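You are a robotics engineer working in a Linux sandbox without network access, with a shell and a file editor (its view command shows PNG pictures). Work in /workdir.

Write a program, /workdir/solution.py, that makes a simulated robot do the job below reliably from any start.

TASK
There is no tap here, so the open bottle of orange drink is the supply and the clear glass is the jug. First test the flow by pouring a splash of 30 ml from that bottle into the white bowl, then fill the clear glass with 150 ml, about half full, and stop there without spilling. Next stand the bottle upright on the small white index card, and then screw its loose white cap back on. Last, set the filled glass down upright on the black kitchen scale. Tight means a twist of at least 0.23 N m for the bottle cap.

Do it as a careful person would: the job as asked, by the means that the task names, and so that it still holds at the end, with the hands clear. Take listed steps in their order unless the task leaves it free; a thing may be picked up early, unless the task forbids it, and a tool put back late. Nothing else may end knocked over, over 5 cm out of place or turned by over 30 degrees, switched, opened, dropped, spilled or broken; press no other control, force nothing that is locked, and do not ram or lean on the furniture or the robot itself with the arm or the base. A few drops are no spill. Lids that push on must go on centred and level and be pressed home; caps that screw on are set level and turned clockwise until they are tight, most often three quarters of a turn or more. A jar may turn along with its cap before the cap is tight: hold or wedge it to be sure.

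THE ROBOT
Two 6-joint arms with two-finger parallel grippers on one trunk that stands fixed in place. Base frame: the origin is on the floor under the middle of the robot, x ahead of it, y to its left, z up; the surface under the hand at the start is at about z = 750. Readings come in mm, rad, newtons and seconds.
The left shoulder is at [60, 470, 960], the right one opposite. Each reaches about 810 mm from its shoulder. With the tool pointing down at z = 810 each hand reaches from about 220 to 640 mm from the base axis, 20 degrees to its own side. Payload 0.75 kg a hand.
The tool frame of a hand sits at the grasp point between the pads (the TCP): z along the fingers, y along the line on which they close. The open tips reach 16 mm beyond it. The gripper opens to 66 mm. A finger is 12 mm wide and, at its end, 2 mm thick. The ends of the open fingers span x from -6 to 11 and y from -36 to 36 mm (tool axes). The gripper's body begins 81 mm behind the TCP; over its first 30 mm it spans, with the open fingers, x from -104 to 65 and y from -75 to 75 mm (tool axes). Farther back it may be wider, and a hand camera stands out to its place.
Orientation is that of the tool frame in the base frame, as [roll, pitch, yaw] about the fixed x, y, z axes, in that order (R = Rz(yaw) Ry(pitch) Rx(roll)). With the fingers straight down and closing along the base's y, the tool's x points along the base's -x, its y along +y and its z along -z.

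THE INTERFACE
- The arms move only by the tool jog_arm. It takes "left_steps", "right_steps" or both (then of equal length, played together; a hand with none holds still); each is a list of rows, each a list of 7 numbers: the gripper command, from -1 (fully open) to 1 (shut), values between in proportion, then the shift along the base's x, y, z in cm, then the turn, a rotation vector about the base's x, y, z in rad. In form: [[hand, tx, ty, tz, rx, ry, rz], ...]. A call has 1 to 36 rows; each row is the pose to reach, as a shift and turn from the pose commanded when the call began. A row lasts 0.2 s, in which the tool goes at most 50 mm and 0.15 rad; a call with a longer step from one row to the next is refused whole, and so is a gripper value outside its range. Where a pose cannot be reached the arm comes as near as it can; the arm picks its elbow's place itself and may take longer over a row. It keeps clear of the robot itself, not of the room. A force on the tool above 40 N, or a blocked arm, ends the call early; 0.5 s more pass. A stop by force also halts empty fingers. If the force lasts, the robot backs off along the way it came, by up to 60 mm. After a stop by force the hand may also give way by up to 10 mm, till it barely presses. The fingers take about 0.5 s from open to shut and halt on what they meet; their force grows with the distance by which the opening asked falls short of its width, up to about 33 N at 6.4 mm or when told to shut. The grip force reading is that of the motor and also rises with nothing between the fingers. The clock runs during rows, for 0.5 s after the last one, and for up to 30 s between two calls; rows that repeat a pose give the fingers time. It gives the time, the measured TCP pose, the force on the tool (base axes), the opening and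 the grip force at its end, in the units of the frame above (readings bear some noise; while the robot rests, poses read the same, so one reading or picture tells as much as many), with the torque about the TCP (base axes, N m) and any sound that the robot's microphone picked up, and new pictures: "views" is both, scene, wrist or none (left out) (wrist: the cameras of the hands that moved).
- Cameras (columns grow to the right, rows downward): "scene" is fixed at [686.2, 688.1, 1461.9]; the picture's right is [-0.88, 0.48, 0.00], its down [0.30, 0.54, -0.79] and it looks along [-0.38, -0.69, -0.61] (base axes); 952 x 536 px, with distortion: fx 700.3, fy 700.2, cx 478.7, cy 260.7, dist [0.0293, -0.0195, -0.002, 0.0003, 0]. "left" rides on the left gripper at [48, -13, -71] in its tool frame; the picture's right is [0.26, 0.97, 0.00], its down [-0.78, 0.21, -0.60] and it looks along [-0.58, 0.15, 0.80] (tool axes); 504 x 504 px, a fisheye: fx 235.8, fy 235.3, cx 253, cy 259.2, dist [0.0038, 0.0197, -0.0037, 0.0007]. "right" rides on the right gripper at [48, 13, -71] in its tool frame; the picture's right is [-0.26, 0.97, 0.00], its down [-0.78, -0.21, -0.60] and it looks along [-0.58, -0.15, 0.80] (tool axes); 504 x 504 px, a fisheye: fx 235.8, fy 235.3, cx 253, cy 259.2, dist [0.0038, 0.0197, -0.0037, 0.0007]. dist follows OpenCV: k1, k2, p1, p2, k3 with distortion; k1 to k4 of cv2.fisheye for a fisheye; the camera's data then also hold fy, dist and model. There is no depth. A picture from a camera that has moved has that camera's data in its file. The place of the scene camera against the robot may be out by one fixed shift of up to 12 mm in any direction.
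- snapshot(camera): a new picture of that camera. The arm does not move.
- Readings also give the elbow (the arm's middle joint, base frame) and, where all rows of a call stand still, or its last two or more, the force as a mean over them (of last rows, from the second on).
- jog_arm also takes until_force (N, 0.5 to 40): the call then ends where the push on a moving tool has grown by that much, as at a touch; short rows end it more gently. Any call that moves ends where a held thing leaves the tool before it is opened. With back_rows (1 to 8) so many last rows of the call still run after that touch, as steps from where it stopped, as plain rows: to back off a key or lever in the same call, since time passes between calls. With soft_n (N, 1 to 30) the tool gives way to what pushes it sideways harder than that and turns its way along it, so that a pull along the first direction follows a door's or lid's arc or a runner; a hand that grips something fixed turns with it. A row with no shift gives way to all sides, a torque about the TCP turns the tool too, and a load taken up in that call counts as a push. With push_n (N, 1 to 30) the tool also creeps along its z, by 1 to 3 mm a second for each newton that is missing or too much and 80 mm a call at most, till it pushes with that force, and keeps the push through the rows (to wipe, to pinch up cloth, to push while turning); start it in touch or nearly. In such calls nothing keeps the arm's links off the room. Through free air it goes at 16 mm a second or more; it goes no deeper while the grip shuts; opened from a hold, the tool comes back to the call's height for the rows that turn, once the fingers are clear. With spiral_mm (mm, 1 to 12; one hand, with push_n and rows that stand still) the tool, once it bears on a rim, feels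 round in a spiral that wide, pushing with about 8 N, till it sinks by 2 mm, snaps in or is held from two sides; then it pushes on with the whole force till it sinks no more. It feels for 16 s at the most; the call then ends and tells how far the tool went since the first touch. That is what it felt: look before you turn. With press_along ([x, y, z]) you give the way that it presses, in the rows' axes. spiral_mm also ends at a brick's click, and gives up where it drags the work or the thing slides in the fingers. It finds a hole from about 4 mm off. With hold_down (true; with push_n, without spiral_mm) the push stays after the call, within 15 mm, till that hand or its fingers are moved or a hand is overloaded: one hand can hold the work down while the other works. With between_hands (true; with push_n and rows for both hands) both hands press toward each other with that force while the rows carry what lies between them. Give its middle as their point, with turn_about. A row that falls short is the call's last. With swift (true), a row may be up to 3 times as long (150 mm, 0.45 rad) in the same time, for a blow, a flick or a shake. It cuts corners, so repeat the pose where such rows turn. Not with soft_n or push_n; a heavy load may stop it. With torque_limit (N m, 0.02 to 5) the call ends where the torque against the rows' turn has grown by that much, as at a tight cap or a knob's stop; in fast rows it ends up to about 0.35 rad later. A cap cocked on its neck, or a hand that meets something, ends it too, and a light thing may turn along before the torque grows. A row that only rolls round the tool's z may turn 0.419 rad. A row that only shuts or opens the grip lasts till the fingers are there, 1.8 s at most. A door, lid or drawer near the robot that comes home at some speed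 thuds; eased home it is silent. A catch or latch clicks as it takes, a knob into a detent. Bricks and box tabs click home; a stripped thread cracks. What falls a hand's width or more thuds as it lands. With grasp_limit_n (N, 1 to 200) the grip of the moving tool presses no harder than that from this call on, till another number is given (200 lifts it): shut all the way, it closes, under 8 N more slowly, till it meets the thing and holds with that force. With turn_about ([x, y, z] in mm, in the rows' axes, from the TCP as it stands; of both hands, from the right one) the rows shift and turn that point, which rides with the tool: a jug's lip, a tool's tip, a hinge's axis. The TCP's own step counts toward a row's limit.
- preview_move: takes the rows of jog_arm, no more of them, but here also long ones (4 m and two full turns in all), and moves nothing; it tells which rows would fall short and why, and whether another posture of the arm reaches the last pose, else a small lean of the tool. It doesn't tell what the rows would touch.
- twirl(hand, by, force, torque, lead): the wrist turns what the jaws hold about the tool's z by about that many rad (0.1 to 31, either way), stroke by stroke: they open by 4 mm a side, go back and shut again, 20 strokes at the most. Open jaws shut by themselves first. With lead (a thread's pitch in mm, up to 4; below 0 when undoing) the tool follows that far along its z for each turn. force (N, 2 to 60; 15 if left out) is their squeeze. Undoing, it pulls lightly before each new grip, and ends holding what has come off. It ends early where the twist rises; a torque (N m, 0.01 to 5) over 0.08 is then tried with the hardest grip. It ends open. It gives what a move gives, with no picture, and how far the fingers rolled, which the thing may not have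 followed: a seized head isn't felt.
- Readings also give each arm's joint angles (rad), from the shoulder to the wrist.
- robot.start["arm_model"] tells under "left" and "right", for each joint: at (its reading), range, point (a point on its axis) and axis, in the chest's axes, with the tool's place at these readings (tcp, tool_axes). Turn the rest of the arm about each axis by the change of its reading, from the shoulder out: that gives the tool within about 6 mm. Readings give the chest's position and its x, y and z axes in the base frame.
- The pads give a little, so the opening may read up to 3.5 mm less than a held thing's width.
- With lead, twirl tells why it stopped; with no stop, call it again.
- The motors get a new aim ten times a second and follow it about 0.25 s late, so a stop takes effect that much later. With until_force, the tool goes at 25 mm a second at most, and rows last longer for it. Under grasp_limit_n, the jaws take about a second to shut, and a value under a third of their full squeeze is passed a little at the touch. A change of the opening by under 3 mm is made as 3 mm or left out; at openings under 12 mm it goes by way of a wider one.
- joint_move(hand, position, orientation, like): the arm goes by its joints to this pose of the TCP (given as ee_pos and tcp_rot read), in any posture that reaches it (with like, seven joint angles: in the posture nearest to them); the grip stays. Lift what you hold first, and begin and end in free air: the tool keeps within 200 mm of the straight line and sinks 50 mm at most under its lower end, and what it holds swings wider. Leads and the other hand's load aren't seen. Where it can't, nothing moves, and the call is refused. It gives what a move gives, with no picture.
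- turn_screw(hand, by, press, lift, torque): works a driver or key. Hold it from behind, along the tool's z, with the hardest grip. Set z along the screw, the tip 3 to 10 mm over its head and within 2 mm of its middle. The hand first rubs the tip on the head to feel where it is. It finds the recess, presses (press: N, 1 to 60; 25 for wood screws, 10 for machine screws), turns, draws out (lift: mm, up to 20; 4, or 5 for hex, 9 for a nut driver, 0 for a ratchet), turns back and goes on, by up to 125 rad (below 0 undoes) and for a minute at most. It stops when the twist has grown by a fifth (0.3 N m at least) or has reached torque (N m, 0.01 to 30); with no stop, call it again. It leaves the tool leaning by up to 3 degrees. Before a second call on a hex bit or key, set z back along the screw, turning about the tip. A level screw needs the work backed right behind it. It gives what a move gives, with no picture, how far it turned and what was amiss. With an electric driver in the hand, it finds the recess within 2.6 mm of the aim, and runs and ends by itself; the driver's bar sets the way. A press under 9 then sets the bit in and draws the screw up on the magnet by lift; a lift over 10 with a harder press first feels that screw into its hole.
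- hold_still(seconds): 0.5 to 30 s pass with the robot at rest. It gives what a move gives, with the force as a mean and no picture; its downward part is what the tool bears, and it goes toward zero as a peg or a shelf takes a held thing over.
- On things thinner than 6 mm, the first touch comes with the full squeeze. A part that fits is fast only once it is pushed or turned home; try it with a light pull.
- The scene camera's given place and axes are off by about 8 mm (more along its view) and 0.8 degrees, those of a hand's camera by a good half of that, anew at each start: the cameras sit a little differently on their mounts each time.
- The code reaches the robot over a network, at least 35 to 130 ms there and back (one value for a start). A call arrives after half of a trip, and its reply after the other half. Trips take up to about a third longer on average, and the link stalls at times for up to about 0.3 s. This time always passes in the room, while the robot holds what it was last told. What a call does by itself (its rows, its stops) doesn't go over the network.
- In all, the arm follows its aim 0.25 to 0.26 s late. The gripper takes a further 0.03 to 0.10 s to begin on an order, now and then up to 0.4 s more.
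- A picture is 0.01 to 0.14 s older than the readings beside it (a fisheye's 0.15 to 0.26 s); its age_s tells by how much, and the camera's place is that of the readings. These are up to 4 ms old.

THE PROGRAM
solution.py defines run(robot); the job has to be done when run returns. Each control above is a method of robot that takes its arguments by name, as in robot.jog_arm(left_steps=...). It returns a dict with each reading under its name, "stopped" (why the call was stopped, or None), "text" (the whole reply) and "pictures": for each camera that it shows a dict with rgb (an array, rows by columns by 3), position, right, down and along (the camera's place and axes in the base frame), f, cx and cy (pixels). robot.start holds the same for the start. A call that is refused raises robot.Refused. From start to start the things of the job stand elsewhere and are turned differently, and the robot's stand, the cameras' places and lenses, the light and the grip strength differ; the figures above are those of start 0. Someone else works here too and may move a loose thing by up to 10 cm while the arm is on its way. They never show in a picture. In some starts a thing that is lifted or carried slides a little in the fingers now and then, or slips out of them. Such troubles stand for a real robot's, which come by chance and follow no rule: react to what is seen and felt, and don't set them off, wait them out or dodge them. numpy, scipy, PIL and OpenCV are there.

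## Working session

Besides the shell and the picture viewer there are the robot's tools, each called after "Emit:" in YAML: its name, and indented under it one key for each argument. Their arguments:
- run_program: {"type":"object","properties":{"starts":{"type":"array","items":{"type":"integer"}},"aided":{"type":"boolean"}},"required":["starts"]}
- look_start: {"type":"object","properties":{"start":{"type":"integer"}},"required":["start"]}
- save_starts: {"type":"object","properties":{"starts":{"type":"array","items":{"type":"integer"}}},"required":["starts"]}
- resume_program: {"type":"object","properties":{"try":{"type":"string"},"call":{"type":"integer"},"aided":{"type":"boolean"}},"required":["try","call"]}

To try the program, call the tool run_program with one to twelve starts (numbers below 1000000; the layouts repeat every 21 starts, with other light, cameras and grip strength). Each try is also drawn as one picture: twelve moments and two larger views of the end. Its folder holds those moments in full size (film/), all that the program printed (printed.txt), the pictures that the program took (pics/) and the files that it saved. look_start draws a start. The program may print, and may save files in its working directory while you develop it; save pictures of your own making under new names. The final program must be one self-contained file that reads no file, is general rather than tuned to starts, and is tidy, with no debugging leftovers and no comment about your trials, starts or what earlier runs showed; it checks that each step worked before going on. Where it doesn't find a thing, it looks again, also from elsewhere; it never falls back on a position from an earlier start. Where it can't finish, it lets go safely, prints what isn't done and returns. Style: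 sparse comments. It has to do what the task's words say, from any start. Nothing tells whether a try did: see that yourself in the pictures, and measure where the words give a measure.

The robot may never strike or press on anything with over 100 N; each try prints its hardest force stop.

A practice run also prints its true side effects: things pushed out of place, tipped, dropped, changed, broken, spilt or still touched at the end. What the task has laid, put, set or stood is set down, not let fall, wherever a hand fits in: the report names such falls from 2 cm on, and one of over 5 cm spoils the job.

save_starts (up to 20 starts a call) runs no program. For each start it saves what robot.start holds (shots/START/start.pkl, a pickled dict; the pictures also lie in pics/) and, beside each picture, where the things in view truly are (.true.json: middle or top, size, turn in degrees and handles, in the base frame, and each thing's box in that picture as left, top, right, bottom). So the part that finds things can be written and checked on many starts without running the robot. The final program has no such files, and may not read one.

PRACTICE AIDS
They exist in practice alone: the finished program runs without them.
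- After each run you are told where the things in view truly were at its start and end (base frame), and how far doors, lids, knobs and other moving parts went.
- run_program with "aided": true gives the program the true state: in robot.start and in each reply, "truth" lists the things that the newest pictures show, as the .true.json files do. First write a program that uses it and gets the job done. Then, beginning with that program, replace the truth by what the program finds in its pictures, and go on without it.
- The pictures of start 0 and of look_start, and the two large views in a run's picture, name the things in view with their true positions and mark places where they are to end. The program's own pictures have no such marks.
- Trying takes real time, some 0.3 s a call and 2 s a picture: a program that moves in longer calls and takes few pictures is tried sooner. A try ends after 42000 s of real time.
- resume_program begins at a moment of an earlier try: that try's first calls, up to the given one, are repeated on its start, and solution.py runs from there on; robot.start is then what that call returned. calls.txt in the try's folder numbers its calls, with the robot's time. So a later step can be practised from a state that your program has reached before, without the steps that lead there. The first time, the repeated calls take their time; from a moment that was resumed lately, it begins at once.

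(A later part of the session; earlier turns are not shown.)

```bash
cd /workdir; cat src/b_vision.py
```

```text
Edge = namedtuple('Edge', 'points tangents layer contrast width')
Shape = namedtuple('Shape', 'name outline size height yaws')
Seen = namedtuple('Seen', 'place up yaw score level')


def circle(radius, z, count, layer, contrast, width=0.0, arc=np.pi, middle=np.pi):
    """With a width, a line that is brighter than both sides; without, an area that is brighter than what is round it.

    A negative contrast means darker. The arc reaches so far to either side of its middle.
    """
    a = middle + arc * ((2 * np.arange(count) + 1) / count - 1)
    return Edge(np.c_[radius * np.cos(a), radius * np.sin(a), 0 * a + z], np.c_[-np.sin(a), np.cos(a), 0 * a], layer, contrast, width)


def strokes(ends, count, layer, contrast):
    """Straight edges, each given by its two ends, with the area on their left."""
    u = (np.arange(count)[:, None] + 0.5) / count
    ends = np.array(ends, float)
    points = [a + (b - a) * u for a, b in ends]
    tangents = [(b - a) / np.linalg.norm(b - a) + 0 * u for a, b in ends]
    return Edge(np.vstack(points), np.vstack(tangents), layer, contrast, 0.0)


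def rectangle(x, y, corner, count, layer, contrast):
    a, b = x - corner, y - corner
    ends = [[(x, -b, 0), (x, b, 0)], [(a, y, 0), (-a, y, 0)], [(-x, b, 0), (-x, -b, 0)], [(-a, -y, 0), (a, -y, 0)]]
    return strokes(ends, count, layer, contrast)


def flanks(radius, low, high, away, count, layer, contrast):
    """The two sides of an upright cylinder, seen from so far along -x."""
    x = -radius * min(radius / away, 0.9)
    y = np.sqrt(radius ** 2 - x ** 2)
    return strokes([[(x, -y, low), (x, -y, high)], [(x, y, high), (x, y, low)]], count, layer, contrast)


def bottle_outline(away):
    """The pale ring on the neck, the label's upper edge, its orange band and the drink near the foot."""
    return [circle(19.4, 0, 40, 'white', 0.08, 4.0), circle(35, -48.5, 12, 'white', -0.15, arc=0.7),
            flanks(35, -99, -87, away, 4, 'drink', 0.12), flanks(35, -175, -150, away, 6, 'drink', 0.12)]


BOTTLE = Shape('bottle', bottle_outline, 30, 187, None)
BOTTLE_RINGS = (22, 0), (36, -44), (36, -187)
NECK = Shape('neck', lambda away: bottle_outline(away)[:1], 20, 187, [0])
CAP = Shape('cap', lambda away: [circle(20.0, 0, 36, 'white', 0.18)], 20, 15, [0])
BOWL = Shape('bowl', lambda away: [circle(74.5, 0, 48, 'white', 0.2)], 75, 68, [0])
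GLASS = Shape('glass', lambda away: [circle(37.5, 0, 56, 'bright', -0.08, 2.0)], 30, 92, [0])
CARD = Shape('card', lambda away: [rectangle(63.5, 38, 4, 10, 'white', 0.2)], 55, 2, np.arange(20) * np.pi / 20)
SCALE = Shape('scale', lambda away: [rectangle(85, 110, 22, 12, 'bright', -0.2)], 100, 18, np.arange(20) * np.pi / 20)


class View:
    """One picture of a hand's camera."""

    def __init__(self, picture, centre, axes, tcp=None, hidden=()):
        self.lens, self.centre, self.axes, self.tcp = picture, centre, axes, tcp
        self.rgb = cv2.GaussianBlur(picture['rgb'].astype(np.float32), (0, 0), 0.6)
        red, green, blue = cv2.split(self.rgb)
        self.layers = {'white': self.rgb.min(2) + 8, 'bright': self.rgb.max(2) + 8, 'pale': (blue + 8) / (red + 8),
                       'drink': 0.25 + np.clip((red - green) / (red + green + 16), 0.1, 0.6)}
        rows, columns = red.shape
        self.clear = np.zeros((rows, columns), np.uint8)
        cv2.circle(self.clear, (columns // 2, rows // 2), int(0.495 * columns), 1, -1)
        self.clear[[0, -1]] = self.clear[:, [0, -1]] = 0
        for corners in hidden:
            cv2.fillPoly(self.clear, [self.project(corners).round().astype(np.int32)], 0)
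        self.clear = cv2.erode(self.clear, np.ones((5, 5), np.uint8))

    def hide(self, place, up, *rings):
        """Leave out what lies behind a round thing, given by the radii and heights of its rings."""
        points = np.vstack([circle(radius, z, 24, None, 0).points for radius, z in rings]) @ tilt_to(up).T + place
        cv2.fillPoly(self.clear, [cv2.convexHull(self.project(points).round().astype(np.int32))], 0)
        return self

    def project(self, points):
        x, y, z = np.moveaxis((points - self.centre) @ self.axes, -1, 0)
        radius = np.hypot(x, y) + 1e-9
        angle = np.arctan2(radius, z)
        scale = angle * np.polyval([*self.lens['dist'][::-1], 1], np.minimum(angle, 1.4) ** 2) / radius
        return np.stack([self.lens['cx'] + self.lens['f'] * scale * x, self.lens['cy'] + self.lens['fy'] * scale * y], -1)

    def standing(self, place, up, points):
        """The pixels of points on a thing at this levelled place."""
        return self.project(self.tcp + (place + points - self.tcp) @ tilt_to(up).T)

    def sample(self, layer, pixels):
        flat = pixels.reshape(-1, 2)
        values = map_coordinates(layer, [flat[:, 1], flat[:, 0]], order=int(layer.dtype != np.uint8), mode='nearest')
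        return values.reshape(pixels.shape[:-1])

    def trace(self, points, tangents):
        """Pixels of an outline's points, and the directions to its area."""
        pixels = self.project(points)
        along = self.project(points + 0.5 * tangents) - pixels
        return pixels, along[..., ::-1] * [1, -1] / np.linalg.norm(along, axis=-1, keepdims=True)

    def gap(self, edge, distance):
        return 1.3 + 0.62 * edge.width * self.lens['f'] / distance

    def response(self, edge, read):
        """1 where the picture shows this edge with its usual contrast; read(layer, k) reads so many gaps inward."""
        def contrast(a, b):
            return (a - b) / (a + b) / edge.contrast

        if edge.layer == 'any':
            value = np.hypot(*(contrast(read(self.layers[name], 1), read(self.layers[name], -1)) for name in ('bright', 'pale')))
            return np.minimum(value, value ** 0.3)
        layer = self.layers[edge.layer]
        inside, outside = read(layer, 1), read(layer, -1)
        if not edge.width:
            return contrast(inside, outside)
        middle = sum(read(layer, k) for k in (-0.3, 0, 0.3)) / 3
        sides = np.stack([contrast(middle, inside), contrast(middle, outside)])
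        return 0.75 * sides.min(0) + 0.25 * sides.max(0)

    def across(self, edge, pixels, inward, gap):
        return self.response(edge, lambda layer, k: self.sample(layer, pixels + k * gap * inward))

    def candidates(self, shape, near, radius, count):
        """The likeliest places and turns of a thing that stands on the table."""
        near = at(near, TABLE + shape.height)
        distance = np.linalg.norm(near - self.centre)
        step = max(0.13 * shape.size, 2.2 * distance / self.lens['f'])
        sight = (near - self.centre) / distance
        frame = tilt_to(sight)
        across, depths = np.arange(-radius - 25, radius + 25, step), np.arange(-radius - 25, radius + 25, 0.07 * distance)
        places = near + np.stack(np.meshgrid(across, across, depths), -1).reshape(-1, 3) @ frame.T
        slack = 20 + 0.06 * np.hypot(*(places - self.centre).T[:2])
        places = places[(np.hypot(*(places - near).T[:2]) < radius + 0.04 * distance) & (np.abs(places[:, 2] - near[2]) < slack)]
        places = places[np.linalg.norm(places - self.centre, axis=1) > 0.5 * distance]
        if not len(places):
            return []
        facing = np.arctan2(*(places - self.centre).T[1::-1])
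        edges = shape.outline(span(near, self.centre))
        maps = [self.edge_maps(edge, distance, int(round(0.6 * step * self.lens['f'] / distance))) for edge in edges]
        best, turns = np.zeros(len(places)), np.zeros(len(places))
        for yaw in [facing] if shape.yaws is None else [np.full(1, yaw) for yaw in shape.yaws]:
            spin, total, seen = Rotation.from_euler('z', yaw).as_matrix().transpose(0, 2, 1), 0.0, 0.0
            for edge, stack in zip(edges, maps):
                pixels, inward = self.trace(places[:, None] + edge.points[::2] @ spin, edge.tangents[::2] @ spin)
                u, v = np.moveaxis(np.clip(pixels.round().astype(int), 0, np.array(self.clear.shape[::-1]) - 1), -1, 0)
                sector = np.round(np.arctan2(inward[..., 1], inward[..., 0]) * len(stack) / (2 * np.pi)).astype(int)
                total = total + (stack[sector % len(stack), v, u] * self.clear[v, u]).sum(1)
                seen = seen + (0.4 + 0.6 * self.clear[v, u]).sum(1)
            turns = np.where(total / seen > best, yaw, turns)
            best = np.maximum(best, total / seen)
        found, pixels = [], self.project(places)
        for _ in range(count):
            i = int(np.argmax(best))
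            if best[i] > 0.2:
                found.append((places[i], turns[i]))
            best[np.linalg.norm(pixels - pixels[i], axis=1) < 0.22 * shape.size * self.lens['f'] / distance] = 0
        return found

    def edge_maps(self, edge, distance, slack):
        gap, maps = self.gap(edge, distance) + 0.4, []
        for angle in np.arange(16) * np.pi / 8:
            def read(layer, k):
                return cv2.warpAffine(layer, np.c_[np.eye(2), -k * gap * heading(angle)[:2]], layer.shape[::-1],
                                      borderMode=cv2.BORDER_REPLICATE)

            maps.append(cv2.dilate(np.clip(self.response(edge, read), 0, 1), np.ones((2 * slack + 1, 2 * slack + 1), np.uint8)))
        return np.array(maps)

    def settle(self, edges, posed, start, spread, ranges):
        """Fit the numbers that place some edges; posed(numbers, points) gives the points in the base frame."""
        numbers, spread = np.array(start, float), np.array(spread, float)
        points = np.vstack([edge.points for edge in edges])
        for reach in ranges:
            offsets = np.arange(-reach, reach + 0.01, 0.25)
            targets, normals, strength, visible = [], [], [], []
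            for edge in edges:
                here = posed(numbers, edge.points)
                pixels, inward = self.trace(here, posed(numbers, edge.points + edge.tangents) - here)
                gap = self.gap(edge, np.linalg.norm(here - self.centre, axis=1))[:, None, None]
                value = self.across(edge, pixels[:, None] + offsets[:, None] * inward[:, None], inward[:, None], gap)
                pick = np.argmax(value * (1 - 0.3 * (offsets / reach) ** 2), 1)
                targets.append(pixels + offsets[pick, None] * inward)
                normals.append(inward)
                strength.append(np.clip(value[np.arange(len(pick)), pick], 0, 1))
                visible.append(self.sample(self.clear, pixels))
            targets, normals, strength, visible = map(np.concatenate, (targets, normals, strength, visible))

            def misses(trial):
                return ((self.project(posed(trial, points)) - targets) * normals).sum(1)

            for _ in range(4):
                miss = misses(numbers)
                weight = strength * visible / 0.9 / np.sqrt(1 + (miss / (0.25 * reach + 0.3)) ** 2)
                slopes = np.array([(misses(numbers + 1e-4 * row) - miss) * 1e4 for row in np.diag(spread)]).T
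                matrix = np.vstack([slopes * weight[:, None], np.eye(len(spread))])
                numbers -= spread * np.linalg.lstsq(matrix, np.r_[miss * weight, numbers / spread], rcond=None)[0]
        support = strength * visible * (np.abs(misses(numbers)) < 0.8 * ranges[-1])
        return numbers, float(support.sum() / (0.25 + 0.75 * visible).sum())

    def refine(self, shape, place, yaw):
        """Fit a standing thing, allowing for the camera being tilted against its readings."""
        def posed(numbers, points):
            spot = at(place[:2] + numbers[:2], TABLE + shape.height + numbers[2])
            turn = np.arctan2(*(spot - self.centre)[1::-1]) if shape.yaws is None else yaw + numbers[5]
            return self.centre + (points @ rot_z(turn).T + spot - self.centre) @ rot([*numbers[3:5], 0]).T

        size = shape.size * self.lens['f'] / np.linalg.norm(place - self.centre)
        ranges = [round(max(k * size, least)) for k, least in ((0.16, 4), (0.1, 3), (0.05, 2), (0.03, 2))]
        start = [0, 0, place[2] - TABLE - shape.height, 0, 0, 0]
        free = shape.yaws is not None and len(shape.yaws) > 1
        edges = shape.outline(span(place, self.centre))
        numbers, score = self.settle(edges, posed, start, [300, 300, 8, 0.045, 0.045, 1 if free else 1e-3], ranges)
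        found, tilt = posed(numbers, np.zeros((1, 3)))[0], rot([*numbers[3:5], 0])
        distance = np.linalg.norm(found - self.centre)
        odd = (numbers[2] / (18 + 0.04 * distance)) ** 4 + (np.hypot(*numbers[3:5]) / 0.2) ** 4
        odd += (np.linalg.norm(found - place) / (0.4 * distance)) ** 4
        if shape is CAP:
            top = self.sample(self.layers['white'], self.project(posed(numbers, np.vstack([k * edges[0].points for k in (0.2, 0.45, 0.7)]))))
            odd += (top.std() / top.mean() / 0.2) ** 4
        return Seen(found, tilt[:, 2], yaw + numbers[5], score / (1 + odd), self.tcp + tilt.T @ (found - self.tcp))

    def find(self, shape, near, radius):
        fits = [self.refine(shape, *candidate) for candidate in self.candidates(shape, near, radius, 6)]
        return self.polish(shape, max(fits, key=lambda fit: fit.score), near, radius + 40) if fits else None

    def polish(self, shape, best, near, radius):
        for shift in np.vstack([np.eye(3), -np.eye(3)]) * 0.25 * shape.size:
            fit = self.refine(shape, best.place + shift, best.yaw)
            if fit.score > best.score + 0.02 and span(fit.place, near) < radius:
                best = fit
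        return best

    def held(self, shape, place, up, lean, rise=8.0):
        """Fit a thing near the hand that is about at this place, give or take rise, and leans from up by about lean."""
        ahead = place - self.centre - up * ((place - self.centre) @ up)
        away = np.linalg.norm(ahead)
        frame = np.stack([ahead / away, np.cross(up, ahead / away), up], 1)

        def posed(numbers, points):
            return place + numbers[:3] + points @ (frame @ rot([*numbers[3:], 0])).T

        fits = [self.settle(shape.outline(away), posed, [*shift, 0, 0], [8, 8, rise, lean, lean], [9, 6, 4, 3, 2])
                for shift in np.vstack([np.zeros(3), 5 * frame.T, -5 * frame.T, -10 * up, -15 * up])]
        numbers, score = max(fits, key=lambda fit: fit[1])
        return Seen(place + numbers[:3], frame @ rot([*numbers[3:], 0])[:, 2], 0.0, score, place + numbers[:3])


class Eye:
    """A hand's camera. It finds its true place on the hand from the outline of the fingers."""

    def __init__(self, arm):
        self.arm = arm
        picture = arm.bot.state['pictures'][arm.name]
        self.place = arm.R.T @ (np.array(picture['position']) - arm.p)
        self.axes = arm.R.T @ np.array([picture['right'], picture['down'], picture['along']], float).T
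        self.given = self.place, self.axes
        self.backlit = [picture['rgb']]

    def finger(self, side, top, inner):
        """The corners of a fingertip, and points so far back along its two outer edges."""
        y = self.arm.opening / 2
        upper, lower = np.array([11, side * (y + 1.25), 16]), np.array([1, side * y, 16])
        return (upper + np.outer(top, [0.193, 0.457 * side, -1]), lower + np.outer(inner, [-0.364, 0.1 * side, -1]))

    def calibrate(self, picture):
        self.backlit.append(picture['rgb'])
        view, ends = View({**picture, 'rgb': np.max(self.backlit, 0)}, *self.given), []
        for side in (-1, 1):
            top, inner = self.finger(side, [2, 24], [36, 2, 0])
            ends += [pair[::-side] for pair in (inner[:2], inner[2] + [[2, 0, 0], [8, 0, 0]], top)]
        edge = strokes(ends, 10, 'bright', -0.25)
        grid = np.arange(-15, 15.1, 1.5)
        shifts = np.stack(np.meshgrid(grid, grid, grid[::2]), -1).reshape(-1, 3)
        pixels, inward = view.trace(edge.points[::2] - shifts[:, None], edge.tangents[::2])
        shift = shifts[np.argmax(np.clip(view.across(edge, pixels, inward, 2.5), 0, 2).mean(1))]
        numbers, score = view.settle([edge], lambda k, points: view.centre + (points - k[:3] - view.centre) @ rot(k[3:]),
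                                     [*shift, 0, 0, 0], [6, 6, 6, 0.005, 0.005, 0.005], [5, 3, 2])
        if score > 0.7:
            self.place, self.axes = view.centre + numbers[:3], rot(numbers[3:]) @ view.axes
        return score

    def view(self, picture):
        arm = self.arm
        if len(self.backlit) < 4 and arm.opening > 64:
            self.calibrate(picture)
        p, R, hidden = arm.p, arm.R, []
        for side in (-1, 1):
            top, inner = self.finger(side, np.linspace(80, 0, 9), np.linspace(0, 95, 9))
            hidden.append(p + np.vstack([top, inner, [-10, 150 * side, -80]]) @ R.T)
        return View(picture, p + R @ self.place, R @ self.axes, p, hidden)

    def look(self):
        return self.view(self.arm.bot.call('snapshot', camera=self.arm.name)['pictures'][self.arm.name])


class Hold:
    """How a round thing sits in a hand: the middle of its top ring and its axis, in the tool's frame."""

    def __init__(self, eye, shape, place, up):
        arm = self.arm = eye.arm
        self.eye, self.shape, self.origin = eye, shape, (arm.p, arm.R)
        self.point, self.axis = arm.R.T @ (place - arm.p), arm.R.T @ up
        self.seen = self.inspect()
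        self.first, self.up = self.point, arm.R @ self.axis

    @property
    def place(self):
        return self.arm.p + self.arm.R @ self.point

    @property
    def slide(self):
        return float((self.first - self.point) @ self.axis)

    def inspect(self, view=None):
        arm = self.arm
        seen = (view or self.eye.look()).held(self.shape, self.place, arm.R @ self.axis, 0.08 if self.shape is BOTTLE else 0.03)
        if seen.score > 0.42:
            axis = arm.R.T @ seen.up * [1, self.shape is GLASS, 1]
            self.point, self.axis = arm.R.T @ (seen.place - arm.p), axis / np.linalg.norm(axis)
        return seen.score > 0.42

    def view(self, *rings):
        """A new picture without the held thing, whose shape is given as for View.hide."""
        return self.eye.look().hide(self.place, self.arm.R @ self.axis, *rings)

    def upright(self, R, up=None):
        """The orientation near this one in which the thing is as upright as it stood, or along up."""
        up = rot_z(rotvec(R @ self.origin[1].T)[2]) @ self.up if up is None else up
        return Rotation.align_vectors([up], [R @ self.axis])[0].as_matrix() @ R
```

```bash
cd /workdir; cat src/c_pour.py; cat src/d_job.py
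```

```text
class Spout:
    """The mouth of the bottle in the left hand, over a vessel. The bottle tilts to the hand's right."""

    LOOK, READY, NEAR, LAST = 0.95, 1.17, 1.28, 1.78
    ASIDE, SHORT = 90.0, 8.0
    LAG = 0.9

    def __init__(self, hold, shape, place):
        self.hold, self.arm, self.shape = hold, hold.arm, shape
        self.place, self.up, self.view, self.unseen = place, UP, None, 0
        for turn in np.arange(0.5, 1.4, 0.1):
            self.yaw = self.arm.bearing(place) + turn
            if self.arm.reach(*self.pose(1.45)) > 255:
                break

    @property
    def tilt(self):
        return float(np.arccos(self.arm.R @ self.hold.axis @ self.up))

    def pose(self, tilt, short=SHORT):
        """The mouth is so far short of the vessel's middle, and high enough for the bottle's foot to clear everything."""
        hold, axis = self.hold, heading(self.yaw)
        level = tool(self.yaw, 0.06, np.pi)
        R = tilt_to(self.up) @ rot(axis * tilt) @ tilt_to(level @ hold.axis).T @ level
        rise = max(95 + 204 * np.cos(tilt) + 35.5 * np.sin(tilt) + 0.22 * (short - self.SHORT), 156)
        mouth = self.place + short * np.cross(UP, axis) + (rise - self.shape.height) * UP
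        return mouth - R @ (hold.point + 17 * hold.axis), R

    def checked(self, stopped):
        if stopped:
            raise Trouble(f'the left arm was stopped: {stopped}')

    def sweep(self, tilt, shorts=(SHORT, SHORT), step=0.06, **options):
        start, (first, last) = self.tilt, shorts
        count = int(max(abs(tilt - start) / step, abs(last - first) / 14)) + 1
        path = [self.arm.inverse(*self.pose(start + (tilt - start) * u, first + (last - first) * u)) for u in ease(count)]
        self.checked(self.arm.follow(path, **options))

    def roll(self, *angles):
        """Tilt by the last joint alone, a row for each angle."""
        self.checked(self.arm.send([self.arm.aim + [0, 0, 0, 0, 0, self.arm.side * angle] for angle in angles]))

    def locate(self, radius):
        self.view = self.hold.view(*BOTTLE_RINGS)
        seen = self.view.find(self.shape, self.place, radius)
        if not seen or seen.score < 0.5:
            return False
        self.place, self.up, self.unseen = seen.level, seen.up, 0
        return True

    def track(self):
        view = self.view = self.hold.view(*BOTTLE_RINGS)
        tilt = tilt_to(self.up)
        seen = view.refine(self.shape, view.tcp + tilt @ (self.place - view.tcp), 0.0)
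        place = view.tcp + tilt.T @ (seen.place - view.tcp)
        self.unseen += 1
        if seen.score > 0.45 and np.linalg.norm(place - self.place) < 15:
            self.place, self.unseen = (self.place + place) / 2, 0

    def arrive(self):
        """Come to the side of the vessel, from which it can be seen. If it is not there, look from all round."""
        first = self.place
        for shift in ((0, 0), (0, 80), (-70, 0), (0, -80), (70, 0)):
            self.place = first + rot_z(self.yaw) @ at(shift, 0)
            self.arm.line(*self.pose(min(self.tilt, self.LOOK), self.ASIDE), step=22, turn=0.06, within=8)
            self.sweep(self.LOOK, (self.ASIDE, self.ASIDE))
            if self.locate(130):
                return
        raise Trouble(f'the {self.shape.name} was not found')

    def aim(self):
        self.arm.line(*self.pose(self.LOOK, self.ASIDE), step=18, within=8)
        self.sweep(self.READY - 0.08, (self.ASIDE, self.SHORT))
        self.sweep(self.READY)
        for _ in range(4):
            if not self.locate(25):
                return False
            p, R = self.pose(self.READY)
            if span(p, self.arm.p) < 4:
                break
            self.arm.line(p, R, step=8, turn=0.03, within=3)
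        return True

    def pour(self, gauge, target, fastest, slack):
        """Pour until the gauge shows the target in ml; gives whether it does."""
        amount, flowing = gauge(), False
        for _ in range(4):
            if amount > target - slack or self.unseen > 3:
                break
            if flowing:
                self.roll(0.02, 0.04, 0.05)
            flowing = self.run_to(gauge, target, fastest, flowing)
            self.roll(*[0] * 6)
            self.track()
            amount = gauge()
        return amount > target - slack

    def run_to(self, gauge, target, fastest, flowing):
        """Tilt on bit by bit, slowing toward the end, and tilt back so that what is under way makes up the target."""
        tilt, history, wait = self.tilt, [], 0.0
        for _ in range(120):
            self.track()
            amount = gauge()
            history.append((self.arm.bot.state['t'], amount))
            flow = np.polyfit(*np.transpose(history[-3:]), 1)[0] if len(history) > 2 else 0.0
            flowing = flowing or amount > history[0][1] + 3
            wait = (target - amount) / max(flow, 0.5) - self.LAG
            if wait < 1.1 or tilt > self.LAST or (self.unseen > 3 and not flowing):
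                break
            step = (0.02 if tilt < self.NEAR else 0.009) * (flow < np.clip((target - amount) / 4, 2.5, fastest))
            tilt += step
            if flowing:
                self.roll(step)
            else:
                self.checked(self.arm.follow([self.arm.inverse(*self.pose(tilt))], rest=0, learn=False))
        self.roll(*[0] * int(wait / 0.2 if 0 < wait < 1.1 else 0), -0.035, -0.06, -0.07)
        return flowing

    def leave(self):
        if self.tilt > self.LOOK + 0.05:
            self.sweep(min(self.tilt, self.READY))
            self.sweep(self.LOOK, (self.SHORT, self.ASIDE))


class BowlGauge:
    """The deeper the pool in the white bowl, the less blue comes back from its floor."""

    FLOOR = np.vstack([circle(radius, -60, 2 * radius, None, 0).points for radius in range(4, 27, 2)])
    WALL = np.vstack([circle(radius, z, 90, None, 0).points for radius, z in ((68, -7), (65, -13))])

    def __init__(self, spout):
        self.spout = spout

    def tint(self, points):
        view = self.spout.view
        pixels = view.standing(self.spout.place, self.spout.up, points)
        pixels = pixels[view.sample(view.clear, pixels) > 0]
        red, blue = (view.sample(view.rgb[..., channel], pixels) + 2 for channel in (0, 2))
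        return np.median(np.log(red / blue)) if len(pixels) > 20 else np.nan

    def __call__(self):
        depth = np.nan_to_num(self.tint(self.FLOOR) - self.tint(self.WALL))
        return 30 * (max(depth, 0) / 0.85) ** 1.3


class GlassGauge:
    """The right camera looks at the glass from the side and follows the drink up the far wall."""

    HEIGHTS = np.arange(8, 75, 0.5)

    def __init__(self, eye, place, up):
        self.eye, self.place, self.up = eye, place, up
        self.empty = self.redness()

    def redness(self):
        view = self.eye.look()
        angles = np.arctan2(*(self.place - view.centre)[1::-1]) + np.linspace(-0.7, 0.7, 15)
        points = np.array([[35 * heading(angle) + UP * (z - 92) for angle in angles] for z in self.HEIGHTS])
        pixels = view.standing(self.place, self.up, points)
        red, green = (view.sample(view.rgb[..., channel], pixels) + 4 for channel in (0, 1))
        return (red - green) / (red + green)

    def __call__(self):
        filled = np.clip((np.median(self.redness() - self.empty, 1) - 0.04) / 0.08, 0, 1)
        return 3.85 * 0.5 * filled.sum()
class Job:
    # Hand, its place, its yaw and pitch, and the spot on the table that it then overlooks.
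    VIEWS = [('left', (400, 280, 1090), (-1.2, 1.5), (430, 230)), ('right', (360, -160, 1090), (0.8, 1.2), (440, -80)),
             ('left', (420, 170, 1090), (-1.2, 1.2), (430, 80)), ('right', (420, -240, 1090), (1.2, 1.3), (450, -170)),
             ('left', (310, 200, 1070), (-1.2, 1.35), (370, 110)), ('left', (480, 400, 1090), (-0.6, 1.5), (430, 380))]
    SURE = {'bottle': 0.72, 'bowl': 0.75, 'glass': 0.75, 'cap': 0.85, 'card': 0.8, 'scale': 0.7}
    BODIES = {'bottle': [(36, 150), (20, 204)], 'glass': [(40, 92)], 'bowl': [(75, 68)]}
    CARRY = TABLE + 310
    TWIST = 0.4

    def __init__(self, robot):
        self.bot = Bot(robot)
        self.left, self.right = self.bot.left, self.bot.right
        self.eyes = {arm: Eye(arm) for arm in (self.left, self.right)}
        self.place, self.yaw = {}, {}
        self.hold = None
        self.bottle_weight = 4.4
        self.orders = [(BOWL, 30, 2.5, 5), (GLASS, 150, 10, 8)]
        self.card_up, self.empty_glass = UP, None
        self.to_left = np.zeros(3)

    def note(self, shape, seen):
        self.place[shape.name], self.yaw[shape.name] = seen.level, seen.yaw

    def survey(self, shapes, arms):
        """Look over the table from one place after another, until these things are found."""
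        best, used = {}, set()
        known = self.place.get(shapes[0].name)
        for name, p, angles, spot in sorted(self.VIEWS, key=lambda view: 0 if known is None else span(view[3], known)):
            arm = getattr(self.bot, name)
            wanted = [shape for shape in shapes if best.get(shape.name, 0) < self.SURE[shape.name]]
            if wanted and arm in arms:
                arm.travel(arm.inverse(np.array(p, float), tool(*angles)))
                used.add(arm)
                view = self.eyes[arm].look()
                for shape in wanted:
                    seen = view.find(shape, spot, 260)
                    if seen and seen.score > best.get(shape.name, self.SURE[shape.name] - 0.15):
                        best[shape.name] = seen.score
                        self.note(shape, seen)
        for arm in used - {arms[0]}:
            arm.park()
        for shape in shapes:
            if shape.name not in best:
                raise Trouble(f'the {shape.name} was not found')

    def sight(self, arm, shape, radius, view=None):
        """Look for a thing near its last known place."""
        seen = (view or self.eyes[arm].look()).find(shape, self.place[shape.name], radius)
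        if not seen or seen.score < self.SURE[shape.name] - 0.2:
            return None
        self.note(shape, seen)
        return seen

    def approach(self, arm, shape, pose, stations):
        """Near a thing by way of stations (so far back, so far up), looking at each.

        pose(place) gives the hand's offset from the thing and its orientation. Gives the pose and the true vertical.
        """
        for _ in range(5):
            offset, R = pose(self.place[shape.name])
            up = UP
            for index, (back, rise) in enumerate(stations):
                expected = self.place[shape.name]
                p = expected + offset - R[:, 2] * back + UP * rise
                if index:
                    arm.line(p, tilt_to(up) @ R, within=2.5)
                else:
                    arm.travel(arm.inverse(p, R))
                    start = arm.p
                seen = self.sight(arm, shape, 30 if index else 130)
                if not seen or span(seen.level, expected) > (22 if index else 45):
                    break
                up = seen.up + up * (index > 0)
                up /= np.linalg.norm(up)
            else:
                return seen.level + offset, tilt_to(up) @ R, up
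            arm.line(start)
            if not seen:
                self.survey([shape], [arm])
        raise Trouble(f'the {shape.name} could not be approached')

    def room(self, arm, p, R, *others):
        """The gap between the hand and the nearest of these standing things."""
        return min(arm.room(p, R, self.place[name], radius, TABLE + top) for name in others for radius, top in self.BODIES[name])

    def gap(self, p, radius, *others):
        """The gap between a thing carried low and the nearest of these standing things, as far as it matters."""
        return min(30, *(span(p, self.place[name]) - radius - self.BODIES[name][0][0] for name in others))

    def side_on(self, arm, place, rise=1.5, depth=9.0, askew=0.5, pitch=0.06):
        """A level hand, camera on top, with the fingertips round the bottle's axis; best turned outward by askew."""
        def pose(turn):
            R = tool(arm.bearing(place) - arm.side * turn, pitch, np.pi)
            return UP * rise - depth * R[:, 2], R

        def merit(turn):
            offset, R = pose(turn)
            gap = min(self.room(arm, place + offset - back * R[:, 2], R, 'glass', 'bowl') for back in (0, 25, 50))
            return min(gap, 25) - 10 * abs(turn - askew) - max(arm.reach(place + offset, R) - Arm.EASY_REACH, 0)

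        return pose(max(np.arange(askew / 2, 1.2, 0.05), key=merit))

    def from_above(self, arm, p, others, steepest, reach, roll=0.0):
        """The steepest orientation that reaches this point, clear of the standing things."""
        def turned(angles):
            return tool(arm.bearing(p) - arm.side * angles[0], angles[1], roll)

        def merit(angles):
            R = turned(angles)
            if not (arm.can(p, R, reach) and arm.can(p - R[:, 2] * 110, R)):
                return -1e3
            gap = min(self.room(arm, p - R[:, 2] * back, R, *others) for back in (0, 55, 110))
            return min(gap, 30) + 12 * angles[1] - 5 * abs(angles[0])

        turns = np.arange(0.4 if roll else -1.5, 1.51, 0.15)
        angles = max(((turn, pitch) for turn in turns for pitch in np.arange(steepest, 0.5, -0.07)), key=merit)
        if merit(angles) == -1e3:
            raise Trouble(f'the {arm.name} hand cannot reach {np.round(p).tolist()}')
        return turned(angles)

    def carry(self, arm, take, use):
        """Take a thing and do something with it, gripping anew if it slides in the fingers or slips out."""
        for _ in range(7):
            try:
                try:
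                    take(arm)
                    return use()
                except Slid:
                    self.put_back()
            except Lost:
                if span(self.hold.place, self.hold.origin[0]) > 60:
                    self.place[self.hold.shape.name] = at(self.hold.place, TABLE + self.hold.shape.height)
                arm.release()
                arm.line(arm.p + UP * 50)
        raise Trouble('the thing would not stay in the fingers')

    def set_down(self, p):
        """Lower what is held until it stands, which should be with the hand at about this place, and let go."""
        arm = self.hold.arm
        arm.held_width -= 5
        arm.line(p + UP * 14, step=14, within=3)
        if not arm.lower(p[2] - 35):
            raise Trouble('nothing took the weight of the held thing')
        arm.release(arm.opening + 10)
        if self.hold.shape is GLASS:
            arm.set_opening(30)
            arm.line(arm.p + UP * 50, step=12)
        else:
            arm.set_opening(66)
            arm.line(arm.p - arm.R[:, 2] * 70 + UP * 45)

    def put_back(self):
        hold = self.hold
        p, R = hold.origin
        hold.arm.held_width -= 5
        hold.inspect()
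        hold.arm.line(at(p, max(hold.arm.p[2], p[2] + 35)), hold.upright(R), step=20, within=6)
< truncated lines 324-369 >
...evel)
                arm.line(p + UP * 50, tilt_to(seen.up) @ R, step=18)
                arm.line(p, tilt_to(seen.up) @ R, step=8, within=2.5)
                return GlassGauge(self.eyes[arm], seen.level, seen.up)
        raise Trouble('the right camera does not find the glass')

    def pour_into(self, spout, *order):
        for _ in range(3):
            spout.arrive()
            self.place[spout.shape.name] = spout.place
            gauge = BowlGauge(spout) if spout.shape is BOWL else self.watch_glass(spout)
            done = spout.aim() and spout.pour(gauge, *order)
            spout.leave()
            self.right.park()
            if done:
                return
        raise Trouble(f'the {spout.shape.name} was not filled')

    def pour_all(self):
        self.hoist_bottle()
        spout = None
        try:
            for shape, *order in list(self.orders):
                spout = Spout(self.hold, shape, self.place[shape.name])
                self.pour_into(spout, *order)
                self.orders.pop(0)
                self.left.load = self.bottle_weight = self.bottle_weight - 0.01 * order[0]
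        finally:
            if spout and self.left.opening > 25:
                self.left.held_width -= 5
                spout.leave()
                spout.sweep(0, (spout.ASIDE, spout.ASIDE))
            self.right.park()
        self.put_back()
        if not self.sight(self.left, BOTTLE, 40):
            self.survey([BOTTLE], [self.left])

    def pour(self):
        self.survey([BOTTLE, BOWL, GLASS], [self.left, self.right])
        self.carry(self.left, self.take_bottle, self.pour_all)
        self.left.park()

    def spot_on_card(self):
        """The card's middle, or so far along the card that the left hand can reach the bottle to hold it."""
        shifts = sorted(((along, across, 0) for along in range(-28, 29) for across in range(-4, 5)), key=np.linalg.norm)
        spots = self.place['card'] + shifts @ rot_z(self.yaw['card']).T
        return min(spots, key=lambda spot: max(span(spot + self.to_left, self.left.shoulder), 797))

    def stand_bottle(self):
        arm, seen_by_left = self.right, self.place['bottle']

        def over_card(card):
            offset, R = self.side_on(arm, at(card, TABLE + 187))
            return offset + UP * 187, R

        def take(arm):
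            self.card_up = self.approach(arm, CARD, over_card, [(70, 50)])[2]
            self.take_bottle(arm)
            if span(seen_by_left, self.place['bottle']) < 40 and span(seen_by_left, self.place['card']) > 70:
                self.to_left = at(seen_by_left - self.place['bottle'], 0)

        for _ in range(3):
            self.carry(arm, take, self.onto_card)
            view = self.eyes[arm].look()
            if self.sight(arm, BOTTLE, 40, view) and self.on_card(view.hide(self.place['bottle'], UP, *BOTTLE_RINGS)):
                return
        raise Trouble('the bottle does not stand on the card')

    def on_card(self, view):
        """Whether the bottle stands on the card. It hides much of it, so a poor fit counts only where the card is expected."""
        card = self.place['card']
        seen = view.polish(CARD, view.refine(CARD, card, self.yaw['card']), card, 30)
        if seen.score > 0.5:
            self.note(CARD, seen)
        else:
            self.sight(self.right, CARD, 130, view)
        along, across, _ = rot_z(-self.yaw['card']) @ (self.place['bottle'] - self.place['card'])
        return abs(along) < 40 and abs(across) < 17

    def onto_card(self):
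        arm, hold, spot = self.right, self.hold, self.spot_on_card()
        way = [arm.p + (spot - arm.p) * u for u in np.linspace(0.3, 1, 8)]
        if arm.burden(arm.q) > 565 or min(self.gap(p, 36, 'glass') for p in way) < 12:
            self.hoist_bottle()
        R = self.side_on(arm, at(spot, TABLE + 187))[1]
        # The loaded hand droops, which swings the bottle's foot back.
        ahead = 6 * R[:, 2]
        arm.line(at(spot + ahead - R @ hold.point, arm.p[2]), hold.upright(R, self.card_up), step=18)
        self.check_bottle()
        self.place['bottle'] = at(spot, spot[2] + 185)
        self.set_down(at(spot + ahead - R @ hold.point, hold.origin[0][2] + hold.slide))

    def cap_pitch(self):
        """The steepest pitch at which the right hand can turn the cap on the bottle."""
        arm, p = self.right, self.place['bottle'] + UP * 28
        for pitch in np.arange(np.pi / 2, 0.55, -0.05):
            R = tool(arm.bearing(p) + 0.75, pitch)
            if arm.can(p, R, 535) and arm.can(p - R[:, 2] * 50, R, 550):
                return pitch
        raise Trouble('the right hand cannot reach the top of the bottle')

    def cap_grip(self, R):
        """From the middle of the cap's top to the hand, with the fingertips 3 mm short of the cap's lower edge."""
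        return at(-R @ [5, 0, 10], -12 - (R @ [11, 0, 16])[2])

    def take_cap(self, arm):
        def pose(place):
            R = self.from_above(arm, place, ['bottle', 'glass'], self.cap_pitch(), 535)
            return self.cap_grip(R), R

        for _ in range(4):
            p, R, up = self.approach(arm, CAP, pose, [(110, 0), (25, 10)])
            arm.line(p + UP * 8, R, step=10, within=2)
            arm.line(p, R, step=4, within=2)
            if 36 < arm.set_opening(0) < 44:
                self.hold = Hold(self.eyes[arm], CAP, self.place['cap'], up)
                arm.held_width = arm.opening
                arm.line(arm.p + UP * 25, step=8)
                return arm.line(arm.p - arm.R[:, 2] * 60)
            arm.release()
            arm.line(arm.p - arm.R[:, 2] * 60)
        raise Trouble('the cap could not be gripped')

    def hold_bottle(self):
        """The left fingertips take the bottle's shoulder; the farther it stands, the lower, where it is wider.

        Gives the place of the ring by the left arm's readings.
        """
        arm, seen_by_right = self.left, self.place['bottle']

        def pose(place):
            far = span(place, arm.shoulder)
            lower = np.clip(1.7 * (far - 806), 0, 25)
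            return self.side_on(arm, place, -19 - lower, max(10, far - 789), 0.2, 0.06 + lower / 200)

        self.place['bottle'] = seen_by_right + self.to_left
        back = max(60.0, span(self.place['bottle'], arm.shoulder) - 750)
        _, _, up = self.approach(arm, BOTTLE, pose, [(back + 50, 100), (back, 35)])
        for _ in range(3):
            offset, R = pose(self.place['bottle'])
            p = self.place['bottle'] + offset
            if np.linalg.norm(p - arm.p) < 6:
                break
            (arm.stretch if arm.reach(p, R) > arm.EASY_REACH else arm.line)(p, tilt_to(up) @ R)
            self.sight(arm, BOTTLE, 20)
        self.clamp_pose, self.clamp_width = arm.q, arm.set_opening(0)
        if self.clamp_width < 38:
            arm.release()
        ring, self.place['bottle'] = self.place['bottle'], seen_by_right
        return ring

    def renew_clamp(self):
        """The bottle's sloping shoulder works the left fingers upward; take it lower again."""
        arm = self.left
        if self.clamp_width < 38 or arm.opening > self.clamp_width - 4:
            return
        arm.release()
        for _ in range(3):
            if np.linalg.norm(arm.p - arm.forward(self.clamp_pose)[0]) > 3:
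                arm.swing(self.clamp_pose, 0.02, lean=1)
        if arm.set_opening(0) < 38:
            self.clamp_width = 0.0
            arm.release()

    def stroke_yaws(self, pitch, ring):
        """The yaws from and to which the right hand can turn the cap beside the left hand."""
        arm, p = self.right, self.place['bottle'] + UP * 28
        for least in (8, 3, -2):
            runs = [[]]
            for yaw in arm.bearing(p) + np.arange(-0.8, 1.1, 0.1):
                R = tool(yaw, pitch)
                if arm.can(p, R) and arm.room_to(ring + UP * 24 + self.cap_grip(R), R, self.left.p, self.left.R) > least:
                    runs[-1].append(yaw)
                else:
                    runs.append([])
            yaws = max(runs, key=len)
            if len(yaws) > 5:
                return yaws[-1], max(yaws[0], yaws[-1] - 1.4)
        raise Trouble('there is no room to turn the cap')

    def over_neck(self, R):
        """Bring the cap to just above the neck. Gives the height of the ring."""
        arm, hold = self.right, self.hold
        ring = self.place['bottle']
        for _ in range(4):
            arm.line(ring + UP * 40 - R @ hold.point, R, step=8, within=1.5)
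            view = self.eyes[arm].look()
            hold.inspect(view)
            up = arm.R @ hold.axis
            seen = view.hide(hold.place, up, (21, 0), (21, -15)).held(NECK, ring, up, 0.01)
            if seen.score > 0.4:
                ring = seen.place + (up - UP) * 40
                if span(ring, hold.place) < 2:
                    break
        return ring[2]

    def off_neck(self):
        """The way from the cap to the neck, on whose lip it rests."""
        arm, hold = self.right, self.hold
        view, up = self.eyes[arm].look(), arm.R @ hold.axis
        hold.inspect(view)
        if self.cocked(view, hold.place, up):
            arm.line(arm.p + UP * 25, step=8, within=6)
            raise Slid('the cap has turned in the fingers')
        seen = view.hide(hold.place, up, (21, 0), (21, -15)).held(NECK, hold.place - 32.5 * up, up, 0.01, 0.3)
        return at(seen.place + 32.5 * up - hold.place, 0) * (seen.score > 0.35)

    def cocked(self, view, top, up):
        level = view.held(CAP, top, up, 0.02)
        free = view.held(CAP, level.place, up, 0.2)
        return free.score > level.score + 0.1 and free.up @ up < np.cos(0.17)

    def seat_cap(self, ring):
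        """Set the cap onto the neck, where its top is 23 mm above the ring; on the lip it would be 32."""
        arm, hold = self.right, self.hold
        pitch = np.arcsin(-hold.origin[1][2, 2])
        first, last = self.stroke_yaws(pitch, ring)
        R = hold.upright(tool(last, pitch))
        self.approach(arm, BOTTLE, lambda place: (-R @ [25, 0, 75], R), [(0, 0)])
        seated = self.over_neck(hold.upright(R)) + 25
        for _ in range(8):
            before = arm.p
            arm.lower(before[2] - 32, 3.0)
            if hold.place[2] < seated:
                return first - last
            seated = max(seated, hold.place[2] - 6)
            goal = at(before + self.off_neck(), arm.p[2] + 6)
            arm.line(at(arm.p, goal[2]), step=6, within=4)
            arm.line(goal, step=6, within=1.2)
        raise Trouble('the cap did not go onto the neck')

    def tighten_cap(self, stroke):
        """Turn the cap stroke by stroke. The hand's error differs between the two ends of a stroke, so both are measured."""
        arm, top, final = self.right, self.hold.place, self.right.R
        initial = rot_z(stroke) @ final
        turned = 0.0

        def sighted(R):
            arm.line(top + self.cap_grip(R) + UP * 18, R, within=3)
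            seen = self.eyes[arm].look().held(CAP, top, R @ self.hold.axis, 0.02)
            return seen.place if seen.score > 0.5 else top

        for _ in range(int(10 / stroke) + 3):
            arm.release(58)
            arm.line(arm.p + UP * 18, step=10, within=6)
            self.renew_clamp()
            if not turned:
                top = end = sighted(final)
            top = sighted(initial)
            if not turned:
                shift = end - top
            arm.line(top + self.cap_grip(initial), initial, step=6, within=2)
            if not 36 < arm.set_opening(0) < 44:
                continue
            # Toward the end the bottle is pressed onto the card as well, and more so if it has gone round.
            press, twist = (3.0, self.TWIST) if turned < 3.3 else (12.0, self.TWIST) if turned < 6 else (26.0, 0.7 * self.TWIST)
            start = arm.R
            path = arm.straight(top + at(shift, -0.5) + self.cap_grip(final), final, 25, 0.05, np.zeros(3))
            stopped = arm.follow(path[:1] * 2 + path, press=press, torque_limit=twist)
            gained = -rotvec(arm.R @ start.T)[2]
            turned += gained
            if stopped and 'torque' in stopped and gained < 0.3 and turned > 3:
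                return turned
        raise Trouble('the cap did not get tight')

    def cap_bottle(self):
        def screw_on():
            self.right.park()
            self.tighten_cap(self.seat_cap(self.hold_bottle()))

        self.carry(self.right, self.take_cap, screw_on)
        self.right.release()
        self.right.line(self.right.p + UP * 40, within=8)
        self.right.park()
        self.left.release()
        self.left.draw_in(min(520, self.left.reach(self.left.p, self.left.R) - 40))
        self.left.park()

    def on_rim(self, place):
        """A hand that pinches the glass's wall at one side."""
        R = self.from_above(self.left, place, ['bottle', 'bowl'], 1.4, 510, np.pi)
        side = np.sign((self.left.shoulder - place) @ R[:, 1])
        return R @ [-5, 38 * side, -6] + UP * 20 * R[2, 2], R

    def take_glass(self, arm):
        self.approach(arm, SCALE, lambda place: self.on_rim(place + UP * 92), [(90, 190)])
        arm.set_opening(30)
        for _ in range(4):
            p, R, up = self.approach(arm, GLASS, self.on_rim, [(90, 60), (0, 45)])
            arm.line(p + UP * 36, R, step=10, within=2.5)
            arm.line(p, R, step=8, within=2.5)
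            if arm.set_opening(0) < 12:
                self.hold = Hold(self.eyes[arm], GLASS, self.place['glass'], up)
                arm.held_width, arm.load = 0.0, 4.2
                arm.pick_up(35)
                if self.hold.inspect() and self.hold.slide < 9:
                    return
                self.put_back()
            else:
                arm.release(30)
                arm.line(arm.p + UP * 50, step=12)
        raise Trouble('the glass could not be gripped')

    def onto_scale(self):
        arm, hold = self.left, self.hold
        arm.hoist(hold.origin[0][2] + 60, lambda p: self.gap(p, 80, 'bowl', 'bottle'))
        for _ in range(3):
            scale, R = self.place['scale'], hold.origin[1]
            R = hold.upright(rot_z(arm.bearing(scale) - arm.bearing(hold.origin[0])) @ R)
            arm.line(at(scale - R @ hold.point, arm.p[2]), R, step=14, turn=0.05)
            hold.inspect()
            seen = hold.view((41, 0), (37, -92)).find(SCALE, scale, 110)
            if not seen or seen.score < self.SURE['scale'] or span(seen.level, scale) < 20:
                break
            self.note(SCALE, seen)
        self.place['glass'] = hold.place
        self.set_down(at(arm.p, hold.origin[0][2] + 18 + hold.slide))

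    def weigh_glass(self):
        self.carry(self.left, self.take_glass, self.onto_scale)
        seen = self.sight(self.left, GLASS._replace(height=110), 40)
        if not seen or span(seen.level, self.place['scale']) > 45:
            raise Trouble('the glass does not stand on the scale')
```

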